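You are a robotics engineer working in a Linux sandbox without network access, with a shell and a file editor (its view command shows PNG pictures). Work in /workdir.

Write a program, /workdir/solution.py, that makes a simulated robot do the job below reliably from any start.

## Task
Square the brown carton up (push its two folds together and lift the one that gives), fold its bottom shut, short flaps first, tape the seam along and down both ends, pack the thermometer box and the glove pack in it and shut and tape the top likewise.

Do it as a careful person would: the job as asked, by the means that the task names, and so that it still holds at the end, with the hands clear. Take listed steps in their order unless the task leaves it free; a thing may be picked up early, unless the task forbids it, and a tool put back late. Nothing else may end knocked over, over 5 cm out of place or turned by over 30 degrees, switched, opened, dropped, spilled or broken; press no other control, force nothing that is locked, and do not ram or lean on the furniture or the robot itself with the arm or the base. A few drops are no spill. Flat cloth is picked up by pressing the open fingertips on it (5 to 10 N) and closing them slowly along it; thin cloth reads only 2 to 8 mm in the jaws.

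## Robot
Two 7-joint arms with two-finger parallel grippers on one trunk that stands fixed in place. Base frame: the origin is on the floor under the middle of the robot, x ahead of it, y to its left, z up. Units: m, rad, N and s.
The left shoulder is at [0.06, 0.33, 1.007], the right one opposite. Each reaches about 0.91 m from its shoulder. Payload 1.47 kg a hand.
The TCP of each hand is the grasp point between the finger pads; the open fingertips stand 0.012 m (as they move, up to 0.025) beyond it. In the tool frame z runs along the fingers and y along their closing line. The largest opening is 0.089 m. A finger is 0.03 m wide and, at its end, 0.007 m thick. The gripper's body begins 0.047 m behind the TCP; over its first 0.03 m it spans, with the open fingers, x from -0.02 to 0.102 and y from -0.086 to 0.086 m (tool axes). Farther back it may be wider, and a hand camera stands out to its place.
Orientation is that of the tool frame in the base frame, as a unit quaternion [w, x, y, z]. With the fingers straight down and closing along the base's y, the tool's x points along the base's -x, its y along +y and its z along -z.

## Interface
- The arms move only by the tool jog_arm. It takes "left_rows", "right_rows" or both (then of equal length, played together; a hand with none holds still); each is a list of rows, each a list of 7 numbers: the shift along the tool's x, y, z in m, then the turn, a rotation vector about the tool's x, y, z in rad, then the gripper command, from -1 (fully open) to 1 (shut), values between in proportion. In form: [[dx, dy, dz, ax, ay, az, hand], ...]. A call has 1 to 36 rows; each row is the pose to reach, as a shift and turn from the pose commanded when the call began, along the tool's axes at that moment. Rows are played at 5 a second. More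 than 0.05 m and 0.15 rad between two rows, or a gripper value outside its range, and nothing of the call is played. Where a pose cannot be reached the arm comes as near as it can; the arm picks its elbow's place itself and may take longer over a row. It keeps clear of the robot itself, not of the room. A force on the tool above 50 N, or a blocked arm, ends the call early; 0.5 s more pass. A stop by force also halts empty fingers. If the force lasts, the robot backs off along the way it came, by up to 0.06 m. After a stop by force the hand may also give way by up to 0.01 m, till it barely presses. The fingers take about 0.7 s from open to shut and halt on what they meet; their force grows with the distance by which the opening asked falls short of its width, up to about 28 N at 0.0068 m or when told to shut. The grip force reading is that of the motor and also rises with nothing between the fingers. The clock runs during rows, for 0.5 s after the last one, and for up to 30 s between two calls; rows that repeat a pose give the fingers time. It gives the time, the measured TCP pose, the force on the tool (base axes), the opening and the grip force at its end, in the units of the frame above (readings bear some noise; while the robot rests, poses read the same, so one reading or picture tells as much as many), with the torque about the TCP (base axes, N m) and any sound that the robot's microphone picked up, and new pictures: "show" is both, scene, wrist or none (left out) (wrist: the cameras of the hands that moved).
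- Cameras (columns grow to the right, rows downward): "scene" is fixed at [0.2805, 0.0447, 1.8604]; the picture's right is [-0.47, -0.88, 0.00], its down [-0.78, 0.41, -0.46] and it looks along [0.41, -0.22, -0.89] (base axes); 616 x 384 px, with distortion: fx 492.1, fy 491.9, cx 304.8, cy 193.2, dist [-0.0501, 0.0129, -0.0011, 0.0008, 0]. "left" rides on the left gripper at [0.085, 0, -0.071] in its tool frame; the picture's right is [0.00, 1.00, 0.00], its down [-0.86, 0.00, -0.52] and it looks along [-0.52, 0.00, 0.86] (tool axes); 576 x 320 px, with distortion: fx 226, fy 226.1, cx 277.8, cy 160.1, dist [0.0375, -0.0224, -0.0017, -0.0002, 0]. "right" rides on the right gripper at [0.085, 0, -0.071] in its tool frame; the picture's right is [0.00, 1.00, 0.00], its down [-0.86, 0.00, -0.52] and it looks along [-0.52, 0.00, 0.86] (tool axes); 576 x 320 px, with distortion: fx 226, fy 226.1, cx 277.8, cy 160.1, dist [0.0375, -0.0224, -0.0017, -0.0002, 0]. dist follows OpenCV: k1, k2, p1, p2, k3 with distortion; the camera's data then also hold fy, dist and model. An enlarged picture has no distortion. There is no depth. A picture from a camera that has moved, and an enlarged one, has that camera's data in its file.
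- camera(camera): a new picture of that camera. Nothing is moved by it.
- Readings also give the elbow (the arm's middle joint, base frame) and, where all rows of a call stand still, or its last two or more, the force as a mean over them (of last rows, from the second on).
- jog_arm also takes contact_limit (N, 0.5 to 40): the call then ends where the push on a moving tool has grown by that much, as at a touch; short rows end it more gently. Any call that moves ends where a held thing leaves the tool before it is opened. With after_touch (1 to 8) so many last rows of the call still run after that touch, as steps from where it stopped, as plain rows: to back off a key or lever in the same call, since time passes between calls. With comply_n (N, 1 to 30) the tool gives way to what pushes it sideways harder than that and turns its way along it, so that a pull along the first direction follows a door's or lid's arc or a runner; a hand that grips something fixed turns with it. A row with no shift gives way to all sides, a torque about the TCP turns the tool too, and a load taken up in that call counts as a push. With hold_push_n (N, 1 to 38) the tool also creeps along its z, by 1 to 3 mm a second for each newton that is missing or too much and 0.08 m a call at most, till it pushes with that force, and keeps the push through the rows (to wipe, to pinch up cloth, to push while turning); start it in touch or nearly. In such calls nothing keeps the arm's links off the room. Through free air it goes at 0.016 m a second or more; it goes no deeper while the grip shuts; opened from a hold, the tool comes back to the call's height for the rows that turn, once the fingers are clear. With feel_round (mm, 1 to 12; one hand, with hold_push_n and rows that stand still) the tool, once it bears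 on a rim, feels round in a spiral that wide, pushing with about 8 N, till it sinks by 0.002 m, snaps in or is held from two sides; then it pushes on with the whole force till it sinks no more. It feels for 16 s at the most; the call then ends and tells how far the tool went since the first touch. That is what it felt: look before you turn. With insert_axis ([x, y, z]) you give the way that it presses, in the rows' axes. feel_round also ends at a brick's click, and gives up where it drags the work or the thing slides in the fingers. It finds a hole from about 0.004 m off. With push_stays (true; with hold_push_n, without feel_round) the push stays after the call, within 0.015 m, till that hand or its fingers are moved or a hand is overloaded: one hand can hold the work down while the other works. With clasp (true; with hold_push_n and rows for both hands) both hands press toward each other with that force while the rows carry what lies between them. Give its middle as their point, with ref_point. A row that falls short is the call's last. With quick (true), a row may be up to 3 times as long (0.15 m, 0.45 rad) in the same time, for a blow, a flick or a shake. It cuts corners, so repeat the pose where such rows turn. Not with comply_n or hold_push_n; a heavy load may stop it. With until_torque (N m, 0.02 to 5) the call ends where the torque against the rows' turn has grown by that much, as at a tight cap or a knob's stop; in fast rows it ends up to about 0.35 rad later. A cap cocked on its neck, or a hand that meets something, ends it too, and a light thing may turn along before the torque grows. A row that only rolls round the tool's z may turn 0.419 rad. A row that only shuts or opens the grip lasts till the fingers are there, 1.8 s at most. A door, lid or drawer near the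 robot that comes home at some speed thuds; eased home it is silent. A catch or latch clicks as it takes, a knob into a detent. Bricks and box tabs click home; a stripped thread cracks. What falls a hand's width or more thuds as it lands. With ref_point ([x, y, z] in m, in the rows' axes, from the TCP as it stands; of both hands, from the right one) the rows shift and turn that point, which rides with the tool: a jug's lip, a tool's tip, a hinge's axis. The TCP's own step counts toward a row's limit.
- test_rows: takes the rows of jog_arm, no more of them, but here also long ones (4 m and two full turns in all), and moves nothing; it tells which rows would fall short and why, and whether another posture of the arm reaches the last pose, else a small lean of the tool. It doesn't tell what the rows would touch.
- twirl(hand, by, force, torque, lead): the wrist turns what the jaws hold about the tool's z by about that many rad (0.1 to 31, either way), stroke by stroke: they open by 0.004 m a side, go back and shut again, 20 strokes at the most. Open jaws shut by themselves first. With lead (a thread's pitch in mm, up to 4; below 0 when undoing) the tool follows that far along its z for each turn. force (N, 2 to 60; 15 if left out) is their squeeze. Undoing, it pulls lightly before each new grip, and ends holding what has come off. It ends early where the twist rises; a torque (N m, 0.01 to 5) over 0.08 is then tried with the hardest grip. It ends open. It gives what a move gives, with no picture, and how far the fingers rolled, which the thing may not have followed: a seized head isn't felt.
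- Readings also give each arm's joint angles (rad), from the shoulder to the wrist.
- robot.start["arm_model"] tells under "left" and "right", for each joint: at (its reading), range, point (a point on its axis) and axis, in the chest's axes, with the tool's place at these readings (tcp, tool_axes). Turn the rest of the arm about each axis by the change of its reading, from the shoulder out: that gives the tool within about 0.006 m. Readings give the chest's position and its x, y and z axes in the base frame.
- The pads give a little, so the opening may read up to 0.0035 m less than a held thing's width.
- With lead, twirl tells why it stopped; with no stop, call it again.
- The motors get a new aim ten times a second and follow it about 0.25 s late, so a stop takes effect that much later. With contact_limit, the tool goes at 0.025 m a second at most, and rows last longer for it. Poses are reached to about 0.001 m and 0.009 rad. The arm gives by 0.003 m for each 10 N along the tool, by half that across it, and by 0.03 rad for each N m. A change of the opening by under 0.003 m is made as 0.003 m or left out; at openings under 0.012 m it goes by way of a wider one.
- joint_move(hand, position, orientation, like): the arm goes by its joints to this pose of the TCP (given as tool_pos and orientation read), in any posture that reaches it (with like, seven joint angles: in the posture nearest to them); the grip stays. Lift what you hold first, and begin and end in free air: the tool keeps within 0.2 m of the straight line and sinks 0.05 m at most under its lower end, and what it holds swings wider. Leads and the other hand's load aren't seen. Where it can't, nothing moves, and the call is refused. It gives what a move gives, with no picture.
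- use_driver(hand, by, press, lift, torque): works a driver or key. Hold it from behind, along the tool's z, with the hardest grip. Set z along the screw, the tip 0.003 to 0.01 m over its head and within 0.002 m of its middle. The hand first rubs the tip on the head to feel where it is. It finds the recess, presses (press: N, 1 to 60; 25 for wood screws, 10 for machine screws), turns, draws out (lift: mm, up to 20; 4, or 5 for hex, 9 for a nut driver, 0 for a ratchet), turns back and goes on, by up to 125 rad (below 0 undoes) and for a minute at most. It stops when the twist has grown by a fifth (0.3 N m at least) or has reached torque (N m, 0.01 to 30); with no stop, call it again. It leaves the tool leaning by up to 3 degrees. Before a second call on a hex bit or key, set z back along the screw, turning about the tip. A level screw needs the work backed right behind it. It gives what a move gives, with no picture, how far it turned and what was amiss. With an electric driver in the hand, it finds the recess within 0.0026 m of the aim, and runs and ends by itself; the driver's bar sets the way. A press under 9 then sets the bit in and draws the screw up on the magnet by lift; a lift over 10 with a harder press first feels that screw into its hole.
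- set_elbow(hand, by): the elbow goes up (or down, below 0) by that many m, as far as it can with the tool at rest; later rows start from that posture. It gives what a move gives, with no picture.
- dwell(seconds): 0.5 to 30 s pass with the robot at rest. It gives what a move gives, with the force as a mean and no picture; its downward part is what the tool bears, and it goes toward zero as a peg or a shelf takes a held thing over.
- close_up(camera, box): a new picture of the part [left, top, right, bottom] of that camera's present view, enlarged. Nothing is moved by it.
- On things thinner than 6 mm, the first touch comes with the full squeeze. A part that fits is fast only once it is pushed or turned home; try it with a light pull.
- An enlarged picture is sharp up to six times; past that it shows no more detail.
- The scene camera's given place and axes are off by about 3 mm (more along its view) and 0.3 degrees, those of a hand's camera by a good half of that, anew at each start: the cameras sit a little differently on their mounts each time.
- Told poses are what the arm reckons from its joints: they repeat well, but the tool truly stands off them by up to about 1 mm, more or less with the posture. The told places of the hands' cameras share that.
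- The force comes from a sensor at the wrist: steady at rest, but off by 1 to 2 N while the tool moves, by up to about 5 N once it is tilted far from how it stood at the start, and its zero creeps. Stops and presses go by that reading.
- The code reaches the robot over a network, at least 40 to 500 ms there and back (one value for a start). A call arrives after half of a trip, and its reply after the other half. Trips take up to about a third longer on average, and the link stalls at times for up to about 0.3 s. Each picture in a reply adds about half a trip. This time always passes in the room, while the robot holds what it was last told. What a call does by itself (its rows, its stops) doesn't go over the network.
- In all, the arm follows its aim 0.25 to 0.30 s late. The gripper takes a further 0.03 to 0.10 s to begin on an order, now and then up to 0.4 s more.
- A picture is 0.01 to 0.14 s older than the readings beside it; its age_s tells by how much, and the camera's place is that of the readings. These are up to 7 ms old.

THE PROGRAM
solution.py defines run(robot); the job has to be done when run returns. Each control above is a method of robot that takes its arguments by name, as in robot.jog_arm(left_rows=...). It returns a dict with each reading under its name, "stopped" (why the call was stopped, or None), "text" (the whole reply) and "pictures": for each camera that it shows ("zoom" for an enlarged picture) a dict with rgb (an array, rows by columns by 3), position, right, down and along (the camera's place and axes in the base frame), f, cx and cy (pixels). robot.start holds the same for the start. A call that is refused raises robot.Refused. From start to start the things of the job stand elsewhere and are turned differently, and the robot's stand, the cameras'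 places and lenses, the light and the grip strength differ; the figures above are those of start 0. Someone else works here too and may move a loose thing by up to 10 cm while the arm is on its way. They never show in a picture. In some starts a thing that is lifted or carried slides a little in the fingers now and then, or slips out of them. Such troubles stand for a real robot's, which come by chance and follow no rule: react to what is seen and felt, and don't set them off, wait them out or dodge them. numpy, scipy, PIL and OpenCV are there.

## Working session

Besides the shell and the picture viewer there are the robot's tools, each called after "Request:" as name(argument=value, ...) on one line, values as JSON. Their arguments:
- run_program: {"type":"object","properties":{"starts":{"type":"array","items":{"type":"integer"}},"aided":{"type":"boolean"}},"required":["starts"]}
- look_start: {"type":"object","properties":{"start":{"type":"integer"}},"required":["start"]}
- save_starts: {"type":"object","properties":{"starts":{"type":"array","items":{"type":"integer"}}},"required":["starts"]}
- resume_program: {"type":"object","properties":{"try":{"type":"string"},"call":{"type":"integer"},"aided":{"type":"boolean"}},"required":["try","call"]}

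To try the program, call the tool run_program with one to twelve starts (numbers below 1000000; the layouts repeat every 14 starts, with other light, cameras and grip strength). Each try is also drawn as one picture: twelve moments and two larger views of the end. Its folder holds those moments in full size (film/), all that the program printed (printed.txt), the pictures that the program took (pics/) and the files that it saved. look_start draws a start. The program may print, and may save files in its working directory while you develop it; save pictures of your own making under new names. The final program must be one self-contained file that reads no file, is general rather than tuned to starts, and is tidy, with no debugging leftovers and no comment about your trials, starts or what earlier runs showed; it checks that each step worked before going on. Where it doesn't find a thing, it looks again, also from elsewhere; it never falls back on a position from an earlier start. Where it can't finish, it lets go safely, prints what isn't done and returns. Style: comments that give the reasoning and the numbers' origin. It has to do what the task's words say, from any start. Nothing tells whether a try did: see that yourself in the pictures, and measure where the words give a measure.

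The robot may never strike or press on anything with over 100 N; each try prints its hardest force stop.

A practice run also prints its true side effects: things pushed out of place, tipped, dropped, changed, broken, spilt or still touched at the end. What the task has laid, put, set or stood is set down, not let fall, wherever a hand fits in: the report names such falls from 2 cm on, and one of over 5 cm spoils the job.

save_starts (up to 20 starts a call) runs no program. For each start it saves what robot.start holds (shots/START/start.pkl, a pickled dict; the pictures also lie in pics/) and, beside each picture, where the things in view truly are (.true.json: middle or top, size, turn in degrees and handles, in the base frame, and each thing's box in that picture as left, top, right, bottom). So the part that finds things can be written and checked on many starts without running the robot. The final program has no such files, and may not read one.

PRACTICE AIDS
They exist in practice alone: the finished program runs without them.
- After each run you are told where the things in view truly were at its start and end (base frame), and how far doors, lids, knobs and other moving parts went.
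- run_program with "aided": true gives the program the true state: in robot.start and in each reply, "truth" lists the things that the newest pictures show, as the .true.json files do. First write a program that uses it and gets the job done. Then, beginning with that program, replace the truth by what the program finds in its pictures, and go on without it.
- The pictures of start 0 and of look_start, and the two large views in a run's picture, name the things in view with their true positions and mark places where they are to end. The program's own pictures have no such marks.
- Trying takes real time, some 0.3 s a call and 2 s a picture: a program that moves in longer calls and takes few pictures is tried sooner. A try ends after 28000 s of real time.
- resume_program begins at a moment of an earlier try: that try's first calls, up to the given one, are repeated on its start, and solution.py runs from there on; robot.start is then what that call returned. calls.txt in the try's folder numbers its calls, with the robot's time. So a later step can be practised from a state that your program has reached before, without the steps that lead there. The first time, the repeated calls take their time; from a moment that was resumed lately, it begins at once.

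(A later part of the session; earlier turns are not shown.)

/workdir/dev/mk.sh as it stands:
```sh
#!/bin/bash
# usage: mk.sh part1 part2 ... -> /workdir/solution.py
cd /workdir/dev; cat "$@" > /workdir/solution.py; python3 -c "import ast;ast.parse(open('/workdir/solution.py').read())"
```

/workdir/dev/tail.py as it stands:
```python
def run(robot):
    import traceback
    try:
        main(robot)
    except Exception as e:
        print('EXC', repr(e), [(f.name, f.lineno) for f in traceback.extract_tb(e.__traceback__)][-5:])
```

Request:
run_program(starts=[5,1,3,11], aided=true)

```text
start 5: the program ran to its end; ended at 930 s after 379 calls; force stops 0; side effects: none; picture: runs/053_start5/film.png
truly, at the start (base frame, m): brown carton middle [0.641, -0.154, 0.722], turned -77.0 degrees; thermometer box middle [0.73, 0.013, 0.74], turned -6.0 degrees; brown carton inside top [0.598, -0.164, 0.793], turned -77.0 degrees; glove pack middle [0.664, 0.148, 0.739], turned -27.0 degrees; pleated filter middle [0.7, 0.25, 0.731], turned 180.0 degrees; brown carton left bottom flap middle [0.553, -0.138, 0.728], turned to 0.0 degrees (shut 90.0, open 0.0); brown carton front bottom flap middle [0.557, -0.173, 0.722], turned to 0.0 degrees (shut 90.0, open 0.0); pleated filter middle [0.7, 0.335, 0.731], turned 180.0 degrees; brown carton left wall middle [0.633, -0.119, 0.728], turned to 2.0 degrees (shut 90.0, open 0.0); filter cover middle [0.795, 0.243, 0.732], turned 180.0 degrees; brown carton back bottom flap middle [0.589, -0.309, 0.731], turned to 0.0 degrees (shut 90.0, open 0.0); brown carton left top flap middle [0.714, -0.101, 0.728], turned to 0.0 degrees (shut 90.0, open 0.0); filter cover middle [0.795, 0.335, 0.732], turned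 180.0 degrees; brown carton front top flap middle [0.725, -0.134, 0.722], turned to 0.0 degrees (shut 90.0, open 0.0); brown carton back wall middle [0.673, -0.29, 0.731], turned to 178.0 degrees (shut 90.0, open 0.0)
truly, at the end (base frame, m): brown carton middle [0.654, -0.112, 0.772], turned -22.0 degrees; brown carton back top flap middle [0.619, -0.214, 0.823], turned to 90.1 degrees (shut 90.0, open 0.0); brown carton left top flap middle [0.564, -0.152, 0.819], turned to 89.9 degrees (shut 90.0, open 0.0); brown carton back wall middle [0.605, -0.247, 0.772], turned to 92.7 degrees (shut 90.0, open 0.0); brown carton left wall middle [0.53, -0.14, 0.772], turned to 87.3 degrees (shut 90.0, open 0.0)
truly, parts that move: brown carton left bottom flap turns from 90 (shut) to 0 (open) degrees: 0 at the start, 0 to 95.8 on the way, 89.7 at the end; brown carton front bottom flap turns from 90 (shut) to 0 (open) degrees: 0 at the start, -2.8 to 90.3 on the way, 90 at the end; brown carton left wall turns from 90 (shut) to 0 (open) degrees: 2 at the start, 2 to 105.3 on the way, 87.3 at the end; brown carton back bottom flap turns from 90 (shut) to 0 (open) degrees: 0 at the start, -1.7 to 90.3 on the way, 90 at the end; brown carton left top flap turns from 90 (shut) to 0 (open) degrees: 0 at the start, -1.1 to 93.7 on the way, 89.9 at the end; brown carton front top flap turns from 90 (shut) to 0 (open) degrees: 0 at the start, -47.9 to 90.3 on the way, 90.2 at the end; brown carton back wall turns from 90 (shut) to 0 (open) degrees: 178 at the start, 74.7 to 178 on the way, 92.7 at the end; brown carton back top flap turns from 90 (shut) to 0 (open) degrees: 0 at the start, -51.9 to 90.3 on the way, 90.1 at the end
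DONE square the carton up 107 0 [] sk85 C[ 0.626 -0.188  0.841] y154 t90
HOLD -0.002
TAPE [2.1 2.  2.1 2.  1.9 1.6 1.5] [1.6 1.1 1. ]
TAPE [1.9 2.1 2.  2.  2.  2.2 2.4] [2.2 1.  1. ]
DONE shut and tape its bottom 205 13 ['snap'] bB90 fB90 lB90 rB90 sk87 C[ 0.627 -0.183  0.841] y157 t90
DONE turn it over 230 0 [] bB90 fB90 lB90 rB90 sk87 C[ 0.629 -0.184  0.772] y-23 t90
DONE pack the thermometer box 260 0 [] bB90 bT-24 fB90 fT-22 lB90 rB90 sk87 C[ 0.628 -0.184  0.772] y-23 t90
DONE pack the glove pack 282 0 [] bB90 bT-24 fB90 fT-22 lB90 rB90 sk87 C[ 0.628 -0.184  0.772] y-23 t90
HOLD -0.002
TAPE [2.1 2.1 2.1 2.1 2.  1.9 1.6] [1.4 1.5 1.6]
TAPE [2.  1.9 2.  1.9 2.  2.5 2.3] [2.3 2.3 2.4]
DONE shut and tape its top 379 14 ['snap', 'snap'] bT90 lT90 sk87 C[ 0.63  -0.18   0.772] y-22 t90

start 1: the program ran to its end; ended at 748 s after 276 calls; force stops 2, the hardest at 56 N; side effects: pc thermo is still touched; picture: runs/053_start1/film.png
truly, at the start (base frame, m): brown carton middle [0.667, -0.218, 0.722], turned -78.0 degrees; thermometer box middle [0.79, -0.027, 0.74], turned 3.0 degrees; brown carton inside top [0.623, -0.227, 0.793], turned -78.0 degrees; glove pack middle [0.735, 0.07, 0.739], turned -7.0 degrees; pleated filter middle [0.65, 0.25, 0.731], turned 180.0 degrees; brown carton left bottom flap middle [0.579, -0.2, 0.728], turned to 0.0 degrees (shut 90.0, open 0.0); brown carton front bottom flap middle [0.582, -0.235, 0.722], turned to 0.0 degrees (shut 90.0, open 0.0); pleated filter middle [0.65, 0.335, 0.731], turned 180.0 degrees; brown carton back bottom flap middle [0.61, -0.372, 0.731], turned to 0.0 degrees (shut 90.0, open 0.0); filter cover middle [0.745, 0.243, 0.732], turned 180.0 degrees; brown carton left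 wall middle [0.66, -0.183, 0.728], turned to 2.0 degrees (shut 90.0, open 0.0)
truly, at the end (base frame, m): brown carton middle [0.657, -0.109, 0.841], turned 151.0 degrees; thermometer box middle [0.619, -0.176, 1.061], turned -29.0 degrees; brown carton inside top [0.621, -0.172, 0.886], turned 151.0 degrees; glove pack middle [0.735, 0.07, 0.739], turned -7.0 degrees; brown carton back bottom flap middle [0.599, -0.201, 0.891], turned to 90.3 degrees (shut 90.0, open 0.0); brown carton front bottom flap middle [0.639, -0.14, 0.892], turned to 90.3 degrees (shut 90.0, open 0.0); brown carton right bottom flap middle [0.556, -0.137, 0.888], turned to 89.9 degrees (shut 90.0, open 0.0); brown carton left bottom flap middle [0.682, -0.204, 0.888], turned to 89.9 degrees (shut 90.0, open 0.0); brown carton back wall middle [0.582, -0.232, 0.841], turned to 92.3 degrees (shut 90.0, open 0.0); brown carton right wall middle [0.526, -0.118, 0.841], turned to 87.7 degrees (shut 90.0, open 0.0); brown carton left wall middle [0.712, -0.222, 0.841], turned to 87.7 degrees (shut 90.0, open 0.0); brown carton back top flap middle [0.585, -0.226, 0.755], turned to 9.0 degrees (shut 90.0, open 0.0); brown carton front top flap middle [0.657, -0.108, 0.755], turned to -0.2 degrees (shut 90.0, open 0.0); brown carton right top flap middle [0.525, -0.117, 0.759], turned to -1.3 degrees (shut 90.0, open 0.0); brown carton left top flap middle [0.713, -0.223, 0.759], turned to -1.2 degrees (shut 90.0, open 0.0)
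truly, parts that move: brown carton left bottom flap turns from 90 (shut) to 0 (open) degrees: 0 at the start, 0 to 93.7 on the way, 89.9 at the end; brown carton front bottom flap turns from 90 (shut) to 0 (open) degrees: 0 at the start, -2 to 90.3 on the way, 90.3 at the end; brown carton back bottom flap turns from 90 (shut) to 0 (open) degrees: 0 at the start, -2.2 to 90.4 on the way, 90.3 at the end; brown carton left wall turns from 90 (shut) to 0 (open) degrees: 2 at the start, 2 to 104.7 on the way, 87.7 at the end; brown carton back wall turns from 90 (shut) to 0 (open) degrees: 178 at the start, 75.3 to 178 on the way, 92.3 at the end; brown carton left top flap turns from 90 (shut) to 0 (open) degrees: 0 at the start, -1.3 to 3.3 on the way, -1.2 at the end; brown carton front top flap turns from 90 (shut) to 0 (open) degrees: 0 at the start, -1.4 to 4.1 on the way, -0.2 at the end; brown carton back top flap turns from 90 (shut) to 0 (open) degrees: 0 at the start, -3.2 to 21.2 on the way, 9 at the end
DONE square the carton up 88 0 [] sk84 C[ 0.6   -0.188  0.841] y154 t90
HOLD -0.001
Trying to shut and tape its bottom: the tape gun has slipped out of the right hand 133 [('shut', 890), ('fetch_gun', 1023), ('move', 224), ('move', 348), ('play', 369), ('move', 348), ('play', 370), ('check_loads', 386)]
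HOLD -0.001
TAPE [2.  2.  1.9 1.9 2.  1.5 1.4] [1.5 1.1 1. ]
TAPE [2.  2.  2.  1.9 2.  2.3 2.3] [2.2 1.1 1. ]
DONE shut and tape its bottom 215 13 ['snap'] bB90 fB90 lB90 rB90 sk88 C[ 0.587 -0.169  0.841] y163 t90
Trying to turn it over: no flap is between the fingers 225 [('turn_over', 1079), ('set_square', 874), ('pinch', 838)]
DONE turn it over 236 0 [] bB90 fB90 fT2 lB90 rB90 sk88 C[ 0.6   -0.18   0.841] y157 t90
Trying to pack the thermometer box: stopped in row 12 (right hand): the force on the tool passed its limit at 56 N (the readings are from after the stop); the commanded pose is now the measured one 242 [('<lambda>', 1177), ('put_in', 1132), ('spread_flaps', 1126), ('move', 348), ('play', 378)]
Trying to pack the thermometer box: stopped in row 15 (left hand): the force on the tool passed its limit at 56 N (the readings are from after the stop); the commanded pose is now the measured one 272 [('<lambda>', 1177), ('put_in', 1147), ('move', 224), ('move', 348), ('play', 378)]
EXC NoWay("a place is out of the left hand's reach") [('run', 1256), ('main', 1193), ('let_go', 1170), ('set_down', 1011), ('swing', 302)]

start 3: the program ran to its end; ended at 979 s after 413 calls; force stops 0; side effects: none; picture: runs/053_start3/film.png
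truly, at the start (base frame, m): brown carton middle [0.701, -0.203, 0.722], turned -117.0 degrees; thermometer box middle [0.724, -0.011, 0.74], turned 2.0 degrees; brown carton inside top [0.661, -0.183, 0.793], turned -117.0 degrees; glove pack middle [0.624, 0.112, 0.739], turned 0.0 degrees; brown carton back bottom flap middle [0.561, -0.289, 0.731], turned to 0.0 degrees (shut 90.0, open 0.0); brown carton back wall middle [0.638, -0.328, 0.731], turned to 178.0 degrees (shut 90.0, open 0.0); brown carton front bottom flap middle [0.624, -0.164, 0.722], turned to 0.0 degrees (shut 90.0, open 0.0); brown carton left bottom flap middle [0.643, -0.134, 0.728], turned to 0.0 degrees (shut 90.0, open 0.0); brown carton left wall middle [0.717, -0.172, 0.728], turned to 2.0 degrees (shut 90.0, open 0.0); brown carton back top flap middle [0.715, -0.367, 0.731], turned to 0.0 degrees (shut 90.0, open 0.0); brown carton front top flap middle [0.778, -0.242, 0.722], turned to 0.0 degrees (shut 90.0, open 0.0); brown carton left top flap middle [0.79, -0.209, 0.728], turned to 0.0 degrees (shut 90.0, open 0.0)
truly, at the end (base frame, m): brown carton middle [0.636, -0.121, 0.772], turned -25.0 degrees; brown carton back top flap middle [0.596, -0.221, 0.823], turned to 90.1 degrees (shut 90.0, open 0.0); brown carton back wall middle [0.581, -0.253, 0.772], turned to 92.1 degrees (shut 90.0, open 0.0); brown carton left top flap middle [0.544, -0.156, 0.819], turned to 89.9 degrees (shut 90.0, open 0.0); brown carton left wall middle [0.512, -0.143, 0.772], turned to 87.9 degrees (shut 90.0, open 0.0)
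truly, parts that move: brown carton back bottom flap turns from 90 (shut) to 0 (open) degrees: 0 at the start, -2.7 to 90.3 on the way, 90 at the end; brown carton back wall turns from 90 (shut) to 0 (open) degrees: 178 at the start, 75.8 to 178 on the way, 92.1 at the end; brown carton front bottom flap turns from 90 (shut) to 0 (open) degrees: 0 at the start, -1.8 to 90.3 on the way, 90 at the end; brown carton left bottom flap turns from 90 (shut) to 0 (open) degrees: 0 at the start, 0 to 94.5 on the way, 89.7 at the end; brown carton left wall turns from 90 (shut) to 0 (open) degrees: 2 at the start, 2 to 104.2 on the way, 87.9 at the end; brown carton back top flap turns from 90 (shut) to 0 (open) degrees: 0 at the start, -53 to 90.3 on the way, 90.1 at the end; brown carton front top flap turns from 90 (shut) to 0 (open) degrees: 0 at the start, -48.9 to 90.3 on the way, 90.2 at the end; brown carton left top flap turns from 90 (shut) to 0 (open) degrees: 0 at the start, -3.9 to 93.4 on the way, 89.9 at the end
DONE square the carton up 108 0 [] sk84 C[ 0.598 -0.186  0.841] y154 t90
HOLD -0.003
TAPE [2.  2.  2.  2.  2.1 1.5 1.5] [1.5 1.1 1. ]
TAPE [2.  2.1 2.1 2.  2.  1.9 2.1] [2.1 1.2 1. ]
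DONE shut and tape its bottom 207 13 ['snap'] bB90 fB90 lB90 rB90 sk88 C[ 0.601 -0.18   0.841] y157 t90
DONE turn it over 232 0 [] bB90 fB90 lB90 rB90 sk88 C[ 0.603 -0.181  0.772] y-23 t90
DONE pack the thermometer box 262 0 [] bB90 bT-24 fB90 fT-22 lB90 rB90 sk88 C[ 0.602 -0.179  0.772] y-23 t90
DONE pack the glove pack 297 0 [] bB90 bT-24 fB90 fT-22 lB90 rB90 sk88 C[ 0.606 -0.193  0.772] y-19 t90
HOLD -0.003
TAPE [2.  2.  2.1 2.  2.  1.7 1.6] [1.3 1.5 1.5]
TAPE [2.  2.  2.  2.  2.  2.2 2.4] [2.2 2.  1.9]
DONE shut and tape its top 413 14 ['snap', 'snap'] bT90 lT90 sk88 C[ 0.608 -0.187  0.772] y-25 t90

start 11: the program ran to its end; ended at 621 s after 244 calls; force stops 3, the hardest at 58 N; side effects: none; picture: runs/053_start11/film.png
truly, at the start (base frame, m): thermometer box middle [0.63, 0.018, 0.74], turned -16.0 degrees; brown carton inside top [0.644, -0.174, 0.793], turned -86.0 degrees; glove pack middle [0.759, 0.149, 0.739], turned -15.0 degrees; brown carton front bottom flap middle [0.602, -0.177, 0.722], turned to 0.0 degrees (shut 90.0, open 0.0); brown carton left bottom flap middle [0.603, -0.142, 0.728], turned to 0.0 degrees (shut 90.0, open 0.0); brown carton back bottom flap middle [0.612, -0.316, 0.731], turned to 0.0 degrees (shut 90.0, open 0.0); pleated filter middle [0.65, 0.335, 0.731], turned 180.0 degrees; brown carton left wall middle [0.685, -0.135, 0.728], turned to 2.0 degrees (shut 90.0, open 0.0)
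truly, at the end (base frame, m): brown carton middle [0.664, -0.102, 0.841], turned 149.0 degrees; thermometer box middle [0.625, 0.017, 0.74], turned -16.0 degrees; brown carton inside top [0.626, -0.163, 0.886], turned 149.0 degrees; glove pack middle [0.759, 0.149, 0.739], turned -15.0 degrees; brown carton back bottom flap middle [0.604, -0.192, 0.892], turned to 90.2 degrees (shut 90.0, open 0.0); brown carton back wall middle [0.585, -0.222, 0.841], turned to 92.0 degrees (shut 90.0, open 0.0); brown carton right bottom flap middle [0.563, -0.126, 0.888], turned to 89.9 degrees (shut 90.0, open 0.0); brown carton right wall middle [0.533, -0.107, 0.841], turned to 88.0 degrees (shut 90.0, open 0.0); brown carton left bottom flap middle [0.686, -0.198, 0.888], turned to 89.9 degrees (shut 90.0, open 0.0); brown carton back top flap middle [0.588, -0.218, 0.755], turned to 8.3 degrees (shut 90.0, open 0.0); brown carton front bottom flap middle [0.645, -0.133, 0.892], turned to 90.2 degrees (shut 90.0, open 0.0)
truly, parts that move: brown carton front bottom flap turns from 90 (shut) to 0 (open) degrees: 0 at the start, -0.8 to 90.3 on the way, 90.2 at the end; brown carton left bottom flap turns from 90 (shut) to 0 (open) degrees: 0 at the start, 0 to 95.2 on the way, 89.9 at the end; brown carton back bottom flap turns from 90 (shut) to 0 (open) degrees: 0 at the start, -2.2 to 90.3 on the way, 90.2 at the end; brown carton left wall turns from 90 (shut) to 0 (open) degrees: 2 at the start, 2 to 105.5 on the way, 88 at the end; brown carton back wall turns from 90 (shut) to 0 (open) degrees: 178 at the start, 74.5 to 178 on the way, 92 at the end; brown carton back top flap turns from 90 (shut) to 0 (open) degrees: 0 at the start, -3.7 to 20.9 on the way, 8.3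 at the end; brown carton left top flap turns from 90 (shut) to 0 (open) degrees: 0 at the start, -1.1 to 3.2 on the way, 1.2 at the end; brown carton front top flap turns from 90 (shut) to 0 (open) degrees: 0 at the start, -1.6 to 2.5 on the way, 0.7 at the end
DONE square the carton up 88 0 [] sk86 C[ 0.6   -0.19   0.841] y154 t90
HOLD -0.001
TAPE [2.1 2.  2.  2.  2.1 1.6 1.6] [1.5 1.1 1. ]
TAPE [2.  2.  2.  2.  2.  2.2 2. ] [2. 1. 1.]
DONE shut and tape its bottom 184 13 ['snap'] bB90 fB90 lB90 rB90 sk88 C[ 0.6   -0.186  0.841] y156 t90
DONE turn it over 186 0 [] bB90 fB90 lB90 rB90 sk88 C[ 0.6   -0.186  0.841] y156 t90
Trying to pack the thermometer box: stopped in row 12 (right hand): the force on the tool passed its limit at 58 N (the readings are from after the stop); the commanded pose is now the measured one 192 [('<lambda>', 1177), ('put_in', 1132), ('spread_flaps', 1126), ('move', 348), ('play', 378)]
Trying to pack the thermometer box: stopped in row 15 (left hand): the force on the tool passed its limit at 55 N (the readings are from after the stop); the commanded pose is now the measured one 222 [('<lambda>', 1177), ('put_in', 1147), ('move', 224), ('move', 348), ('play', 378)]
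Trying to pack the thermometer box: stopped in row 12 (right hand): the force on the tool passed its limit at 54 N (the readings are from after the stop); the commanded pose is now the measured one 238 [('<lambda>', 1177), ('put_in', 1132), ('spread_flaps', 1126), ('move', 348), ('play', 378)]
Not done: pack the thermometer box; pack the glove pack; shut and tape its top
```

```bash
cd /workdir/src; wc -l *.py dev/*.py; cat mk.sh; cat a_core.py
```

```text
  386 a_core.py
  105 b_things.py
  238 c_eyes.py
  468 d_job.py
   34 old_b_things.py
  249 old_d_job.py
   39 stub.py
    4 t1.py
   31 t2.py
 1554 total
#!/bin/bash
cd /workdir/src; cat a_core.py b_things.py c_eyes.py d_job.py ../dev/inst.py "$@" ../dev/s6.py ../dev/tail.py > /workdir/solution.py; cd /workdir/tmp; python3 -c "exec(open('/workdir/solution.py').read())"
import math
import re
from typing import NamedTuple

import cv2
import numpy as np
from scipy.ndimage import binary_fill_holes
from scipy.spatial.transform import Rotation

X, Y, Z = np.eye(3)
TABLE = 0.72
OPEN, SHUT = 0.0887, 0.0
CAMERA = np.array([0.085, 0, -0.071])  # in the tool frame


class Trouble(Exception):
    """A step did not work."""


class NoWay(Trouble):
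    """A hand cannot get to a place; it has not been harmed by trying."""


def sin(degrees):
    return math.sin(math.radians(degrees))


def cos(degrees):
    return math.cos(math.radians(degrees))


def unit(v):
    return np.asarray(v, float) / np.linalg.norm(v)


def turn(axis, degrees):
    return Rotation.from_rotvec(unit(axis) * np.radians(degrees)).as_matrix()


def rotvec(R):
    return cv2.Rodrigues(R)[0].ravel()


def heading(degrees):
    return np.array([cos(degrees), sin(degrees), 0.0])


def frame(z, x):
    z = unit(z)
    x = unit(x - z * (z @ x))
    return np.column_stack([x, np.cross(z, x), z])


def leaning(toward, degrees, camera):
    a = np.radians(degrees)
    return frame(-Z * np.cos(a) - unit(toward) * np.sin(a), camera)


def corners(xs, ys, zs):
    return np.array([(x, y, z) for x in xs for y in ys for z in zs], float)


class Pose(NamedTuple):
    p: np.ndarray
    R: np.ndarray

    def __add__(self, shift):
        return Pose(self.p + shift, self.R)

    def __sub__(self, shift):
        return Pose(self.p - shift, self.R)

    def back(self, distance):
        return self - distance * self.R[:, 2]

    def about(self, centre, axis, degrees):
        Q = turn(axis, degrees)
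        return Pose(centre + Q @ (self.p - centre), Q @ self.R)

    def toward(self, other, share):
        return Pose(self.p + share * (other.p - self.p),
                    self.R @ cv2.Rodrigues(share * rotvec(self.R.T @ other.R))[0])

    def apart(self, other):
        return np.linalg.norm(other.p - self.p), np.linalg.norm(rotvec(self.R.T @ other.R))

    def carry(self, points):
        return self.p + np.asarray(points) @ self.R.T

    def holding(self, inner):
        """A pose that is given in this one's frame."""
        return Pose(self.carry(inner.p), self.R @ inner.R)


def put(point, R, on):
    """The tool pose with axes R that brings the tool's own point `point` to the place `on`."""
    return Pose(on - R @ np.asarray(point, float), R)


def tip(opening):
    """How far the fingertips stand beyond the TCP."""
    return float(np.interp(opening, [0, 0.03, 0.045, 0.06, 0.075, OPEN], [0.0245, 0.0245, 0.023, 0.0208, 0.017, 0.012]))


def hand_parts(opening):
    half, end = opening / 2, tip(opening)
    knuckle = 0.064 + 0.25 * opening
    parts = [corners((-0.037, 0.037), (-0.05, 0.05), (-0.075, -0.155)),
             corners((0.08, 0.115), (-0.02, 0.02), (-0.07, -0.10)),
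             corners((-0.057, -0.03), (-0.017, 0.017), (-0.083, -0.118)),
             corners((-0.04, 0.04), (-0.04, 0.04), (-0.155, -0.29))]
    for side in (-1, 1):
        parts.append(np.array([(x, side * y, z) for x in (-0.016, 0.016) for y, z in (
            (half, end), (half + 0.007, end), (half + 0.034, end - 0.06), (knuckle, -0.065), (0.0, -0.075), (half, -0.03))]))
    return parts


class Chain:
    NATURAL = np.array([0, 0.3, 0, 1.3, 0, 1.0, 0])

    def __init__(self, start, side):
        model = start['arm_model'][side]
        self.chest = Pose(np.array(start['chest position']), np.array(start['chest axes']).T)
        self.at, self.points = np.array(model['at']), np.array(model['point'])
        self.low, self.high = np.array(model['range']).T
        self.axes = np.array([unit(a) for a in model['axis']])
        self.tool = Pose(np.array(model['tcp']), Rotation.from_matrix(np.array(model['tool_axes']).T).as_matrix())

    def forward(self, q):
        shift, R = self.chest
        points, axes = np.empty((7, 3)), np.empty((7, 3))
        for i, angle in enumerate(q - self.at):
            points[i], axes[i] = R @ self.points[i] + shift, R @ self.axes[i]
            R = R @ cv2.Rodrigues(self.axes[i] * angle)[0]
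            shift = points[i] - R @ self.points[i]
        return Pose(R @ self.tool.p + shift, R @ self.tool.R), points, axes

    def solve(self, pose, q, rounds=60):
        low, high = self.low + 0.1, self.high - 0.1
        q = np.clip(q, low, high)
        for _ in range(rounds):
            now, points, axes = self.forward(q)
            miss = np.r_[pose.p - now.p, 0.25 * rotvec(pose.R @ now.R.T)]
            if miss @ miss < 1e-8:
                return q
            J = np.vstack([np.cross(axes, now.p - points).T, 0.25 * axes.T])
            for _ in range(2):
                step = J.T @ np.linalg.solve(J @ J.T + 1e-4 * np.eye(6), miss)
                stuck = ((q <= low) & (step < 0)) | ((q >= high) & (step > 0))
                if not stuck.any():
                    break
                J[:, stuck] = 0
            q = np.clip(q + step * min(1, 0.4 / (np.abs(step).max() + 1e-9)), low, high)
        return None

    def follow(self, q, poses):
        postures, last = [], self.forward(q)[0]
        for pose in poses:
            distance, angle = last.apart(pose)
            count = int(max(distance / 0.05, angle / 0.2)) + 1
            for k in range(1, count + 1):
                new = self.solve(last.toward(pose, k / count), q, 25)
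                if new is None or np.abs(new - q).max() > 0.8:
                    return None
                q = new
            postures.append(q)
            last = pose
        return np.array(postures)

    def posture(self, poses):
        seeds = self.NATURAL + np.random.default_rng(0).normal(size=(20, 7)) * [0.5, 0.3, 0.5, 0.4, 1.2, 0.6, 1.5]
        best, lowest = None, np.inf
        for seed in seeds:
            q = self.solve(poses[0], seed)
            path = None if q is None else self.follow(q, poses)
            if path is not None:
                cost = np.mean(((path - self.NATURAL) * [1, 1, 1, 0.5, 0.5, 0.5, 0.4]) ** 2)
                if cost < lowest:
                    best, lowest = q, cost
        return best


class Hand:
    def __init__(self, rig, side):
        self.rig, self.side = rig, side
        self.chain = Chain(rig.model, side)
        self.aim = self.pose
        self.opening = SHUT if self.read('grasp_force') > 5 else self.width
        self.zero = np.zeros(3)
        self.holds = None  # the name of what is between the fingers
        out = 1 if side == 'left' else -1
        self.home = Pose(np.array([0.36, out * 0.42, 1.08]), frame(-Z, -X))

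    def read(self, name):
        return np.array(self.rig.readings[f'{self.side}_{name}'])

    @property
    def pose(self):
        w, x, y, z = self.read('orientation')
        return Pose(self.read('tool_pos'), Rotation.from_quat([x, y, z, w]).as_matrix())

    @property
    def width(self):
        return float(self.read('grip_width'))

    @property
    def joints(self):
        return self.read('joint angles')

    @property
    def force(self):
        return self.read('wrist_force') - self.zero

    def arm_parts(self):
        """Convex parts that hold the whole arm."""
        joints, thick = self.chain.forward(self.joints)[1], corners(*[(-0.06, 0.06)] * 3)
        return ([np.vstack([a + thick, b + thick]) for a, b in zip(joints, joints[1:])] +
                [self.pose.carry(part) for part in hand_parts(self.width)])

    def tare(self):
        self.zero = self.read('wrist_force')

    def move(self, *poses, **options):
        return self.rig.move({self: poses}, **options)

    def jaws(self, opening):
        self.opening, self.holds = opening, None
        self.move(self.aim, rest=3)

    def touch(self, goal, force=3.0):
        """Goes slowly toward goal; tells whether it met something on the way."""
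        return self.move(goal, step=0.003, contact_limit=force) is not None

    def press(self, way, force, stiffness=1500.0, most=0.03):
        start = self.aim
        for _ in range(9):
            missing = force + self.force @ way
            if abs(missing) < 0.12 * force:
                return
            goal = self.aim + way * np.clip(missing / stiffness, -0.008, 0.008)
            if (goal.p - start.p) @ way > most:
                break
            self.move(goal, step=0.003, rest=2)
        raise Trouble(f'the {self.side} hand finds nothing firm to press on')

    def clear(self, poses):
        points = np.vstack(hand_parts(self.opening))
        return all(self.rig.free(pose.carry(points)) for pose in poses)

    def go(self, *poses):
        """Travels by the joints to the first pose, in a posture from which the others can be followed."""
        goal = self.chain.posture(poses)
        if goal is None:
            raise NoWay(f'a place is out of the {self.side} hand\'s reach')
        self.rise()
        for vias in self.detours(goal):
            stops = [self.joints, *vias, goal]
            way = [self.chain.forward(a + t * (b - a))[0] for a, b in zip(stops, stops[1:]) for t in np.linspace(0.08, 0.92, 12)]
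            if self.clear(way):
                try:
                    for q in vias:
                        self.joint_move(self.chain.forward(q)[0], q)
                    return self.joint_move(poses[0], goal)
                except self.rig.robot.Refused as refusal:
                    note('refused', refusal)
        raise NoWay(f'the {self.side} hand has no free way')

    def rise(self):
        """Goes straight up till the hand is clear of the things on the table, and sets the jaws."""
        height = next((height for height in np.arange(0, 0.2, 0.01) if self.clear([self.aim + height * Z])), 0.2)
        if height or abs(self.width - self.opening) > 0.005:
            self.move(self.aim + height * Z, rest=2)

    def park(self):
        if np.linalg.norm(self.aim.p - self.home.p) > 0.02:
            self.go(self.home)

    def detours(self, goal):
        yield []
        here, there = self.chain.forward(self.joints)[0], self.chain.forward(goal)[0]
        for shift in (0.08 * Z, 0.16 * Z - 0.05 * X, 0.2 * Z - 0.15 * X):
            vias = []
            for share in (0.33, 0.67):
                q = self.joints + share * (goal - self.joints)
                vias.append(self.chain.solve(Pose(here.toward(there, share).p + shift, self.chain.forward(q)[0].R), q))
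            if all(q is not None for q in vias):
                yield vias
        yield [self.chain.posture([self.home])]

    def joint_move(self, pose, like):
        x, y, z, w = Rotation.from_matrix(pose.R).as_quat().tolist()
        reply = self.rig.take(self.rig.robot.joint_move(hand=self.side, position=pose.p.tolist(),
                                                        orientation=[w, x, y, z], like=like.tolist()))
        self.aim = self.pose if reply['stopped'] else pose
        if reply['stopped']:
            raise Trouble(reply['stopped'])

    def swing(self, *poses, **options):
        """Carries a load straight to the first pose, turning the tool as the joints would."""
        start, goal = self.joints, self.chain.posture(poses)
        if goal is None:
            raise NoWay(f'a place is out of the {self.side} hand\'s reach')
        way = [Pose(self.aim.toward(poses[0], t).p, self.chain.forward(start + t * (goal - start))[0].R)
               for t in np.linspace(0, 1, 13)[1:-1]]
        return self.move(*way, poses[0], **options)


class Rig:
    def __init__(self, robot):
        self.robot, self.readings = robot, dict(robot.start)
        self.model = robot.start if 'arm_model' in robot.start else START6
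        self.sounds = []
        self.carton = None
        self.hands = self.left, self.right = Hand(self, 'left'), Hand(self, 'right')

    def park(self):
        for hand in self.hands:
            hand.park()

    def tare(self):
        for hand in self.hands:
            hand.tare()

    def take(self, reply):
        self.readings.update(reply)
        self.sounds += (reply.get('heard') or '').replace(',', ' ').split()
        return reply

    def free(self, points):
        x, _, z = points.T
        if np.any((x > 0.44) & (z < TABLE + 0.065)) or np.any((x > 0.9) & (z < 1.02)):
            return False
        return self.carton is None or not self.carton.near(points, 0.015)

    def move(self, goals, step=0.04, rest=0, **options):
        """Moves the hands together through their lists of poses."""
        rows = {hand: [] for hand in goals}
        last = {hand: hand.aim for hand in goals}
        for k in range(max(map(len, goals.values()))):
            ahead = {hand: poses[min(k, len(poses) - 1)] for hand, poses in goals.items()}
            spans = [last[hand].apart(ahead[hand]) for hand in goals]
            count = max(1, *(int(np.ceil(max(d / step, a / min(0.12, 12 * step)))) for d, a in spans))
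            for hand in goals:
                rows[hand] += [last[hand].toward(ahead[hand], i / count) for i in range(1, count + 1)]
            last = ahead
        for hand in goals:
            rows[hand] += [last[hand]] * rest
        return self.play(rows, options)

    def play(self, rows, options):
        """Plays lists of poses of equal length. Gives the reason if a contact limit ended them."""
        while any(rows.values()):
            reply = self.take(self.robot.jog_arm(**options, **{
                f'{hand.side}_rows': [[*(hand.aim.R.T @ (pose.p - hand.aim.p)).tolist(),
                                       *rotvec(hand.aim.R.T @ pose.R).tolist(),
                                       max(-1.0, 1 - 2 * hand.opening / OPEN)] for pose in poses[:36]]
                for hand, poses in rows.items()}))
            stop, played = reply['stopped'] or '', 36
            short = [key for key in reply if key.startswith(('left hand', 'right hand'))]
            # A stop makes both hands aim at where they are, which would end the press of one that is not moving.
            pressing = {hand: [hand.aim] for hand in self.hands
                        if stop and hand not in rows and hand.aim.apart(hand.pose)[0] > 0.002}
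            for hand in self.hands:
                if stop or any(key.startswith(hand.side) for key in short):
                    hand.aim = hand.pose
                elif hand in rows:
                    hand.aim = rows[hand][:36][-1]
            if pressing:
                self.move(pressing, rest=1)
            self.check_loads(stop)
            if short:
                raise NoWay(f'{short[0]}: {reply[short[0]]}')
            if 'left the tool' in stop:  # also said of empty fingers that come away from what they pressed on
                played = int(re.search(r'row (\d+)', stop).group(1)) if 'row ' in stop else 36
            elif stop and 'contact_limit' in options:
                return stop
            elif stop:
                raise Trouble(stop)
            rows = {hand: poses[played:] for hand, poses in rows.items()}
        return None

    def check_loads(self, stop):
        for hand in self.hands:
            if hand.holds and (hand.width < 0.0015 or ('left the tool' in stop and hand.side in stop)):
                name, hand.holds = hand.holds, None
                raise Trouble(f'the {name} has slipped out of the {hand.side} hand')wc: 'dev/*.py': No such file or directory
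```

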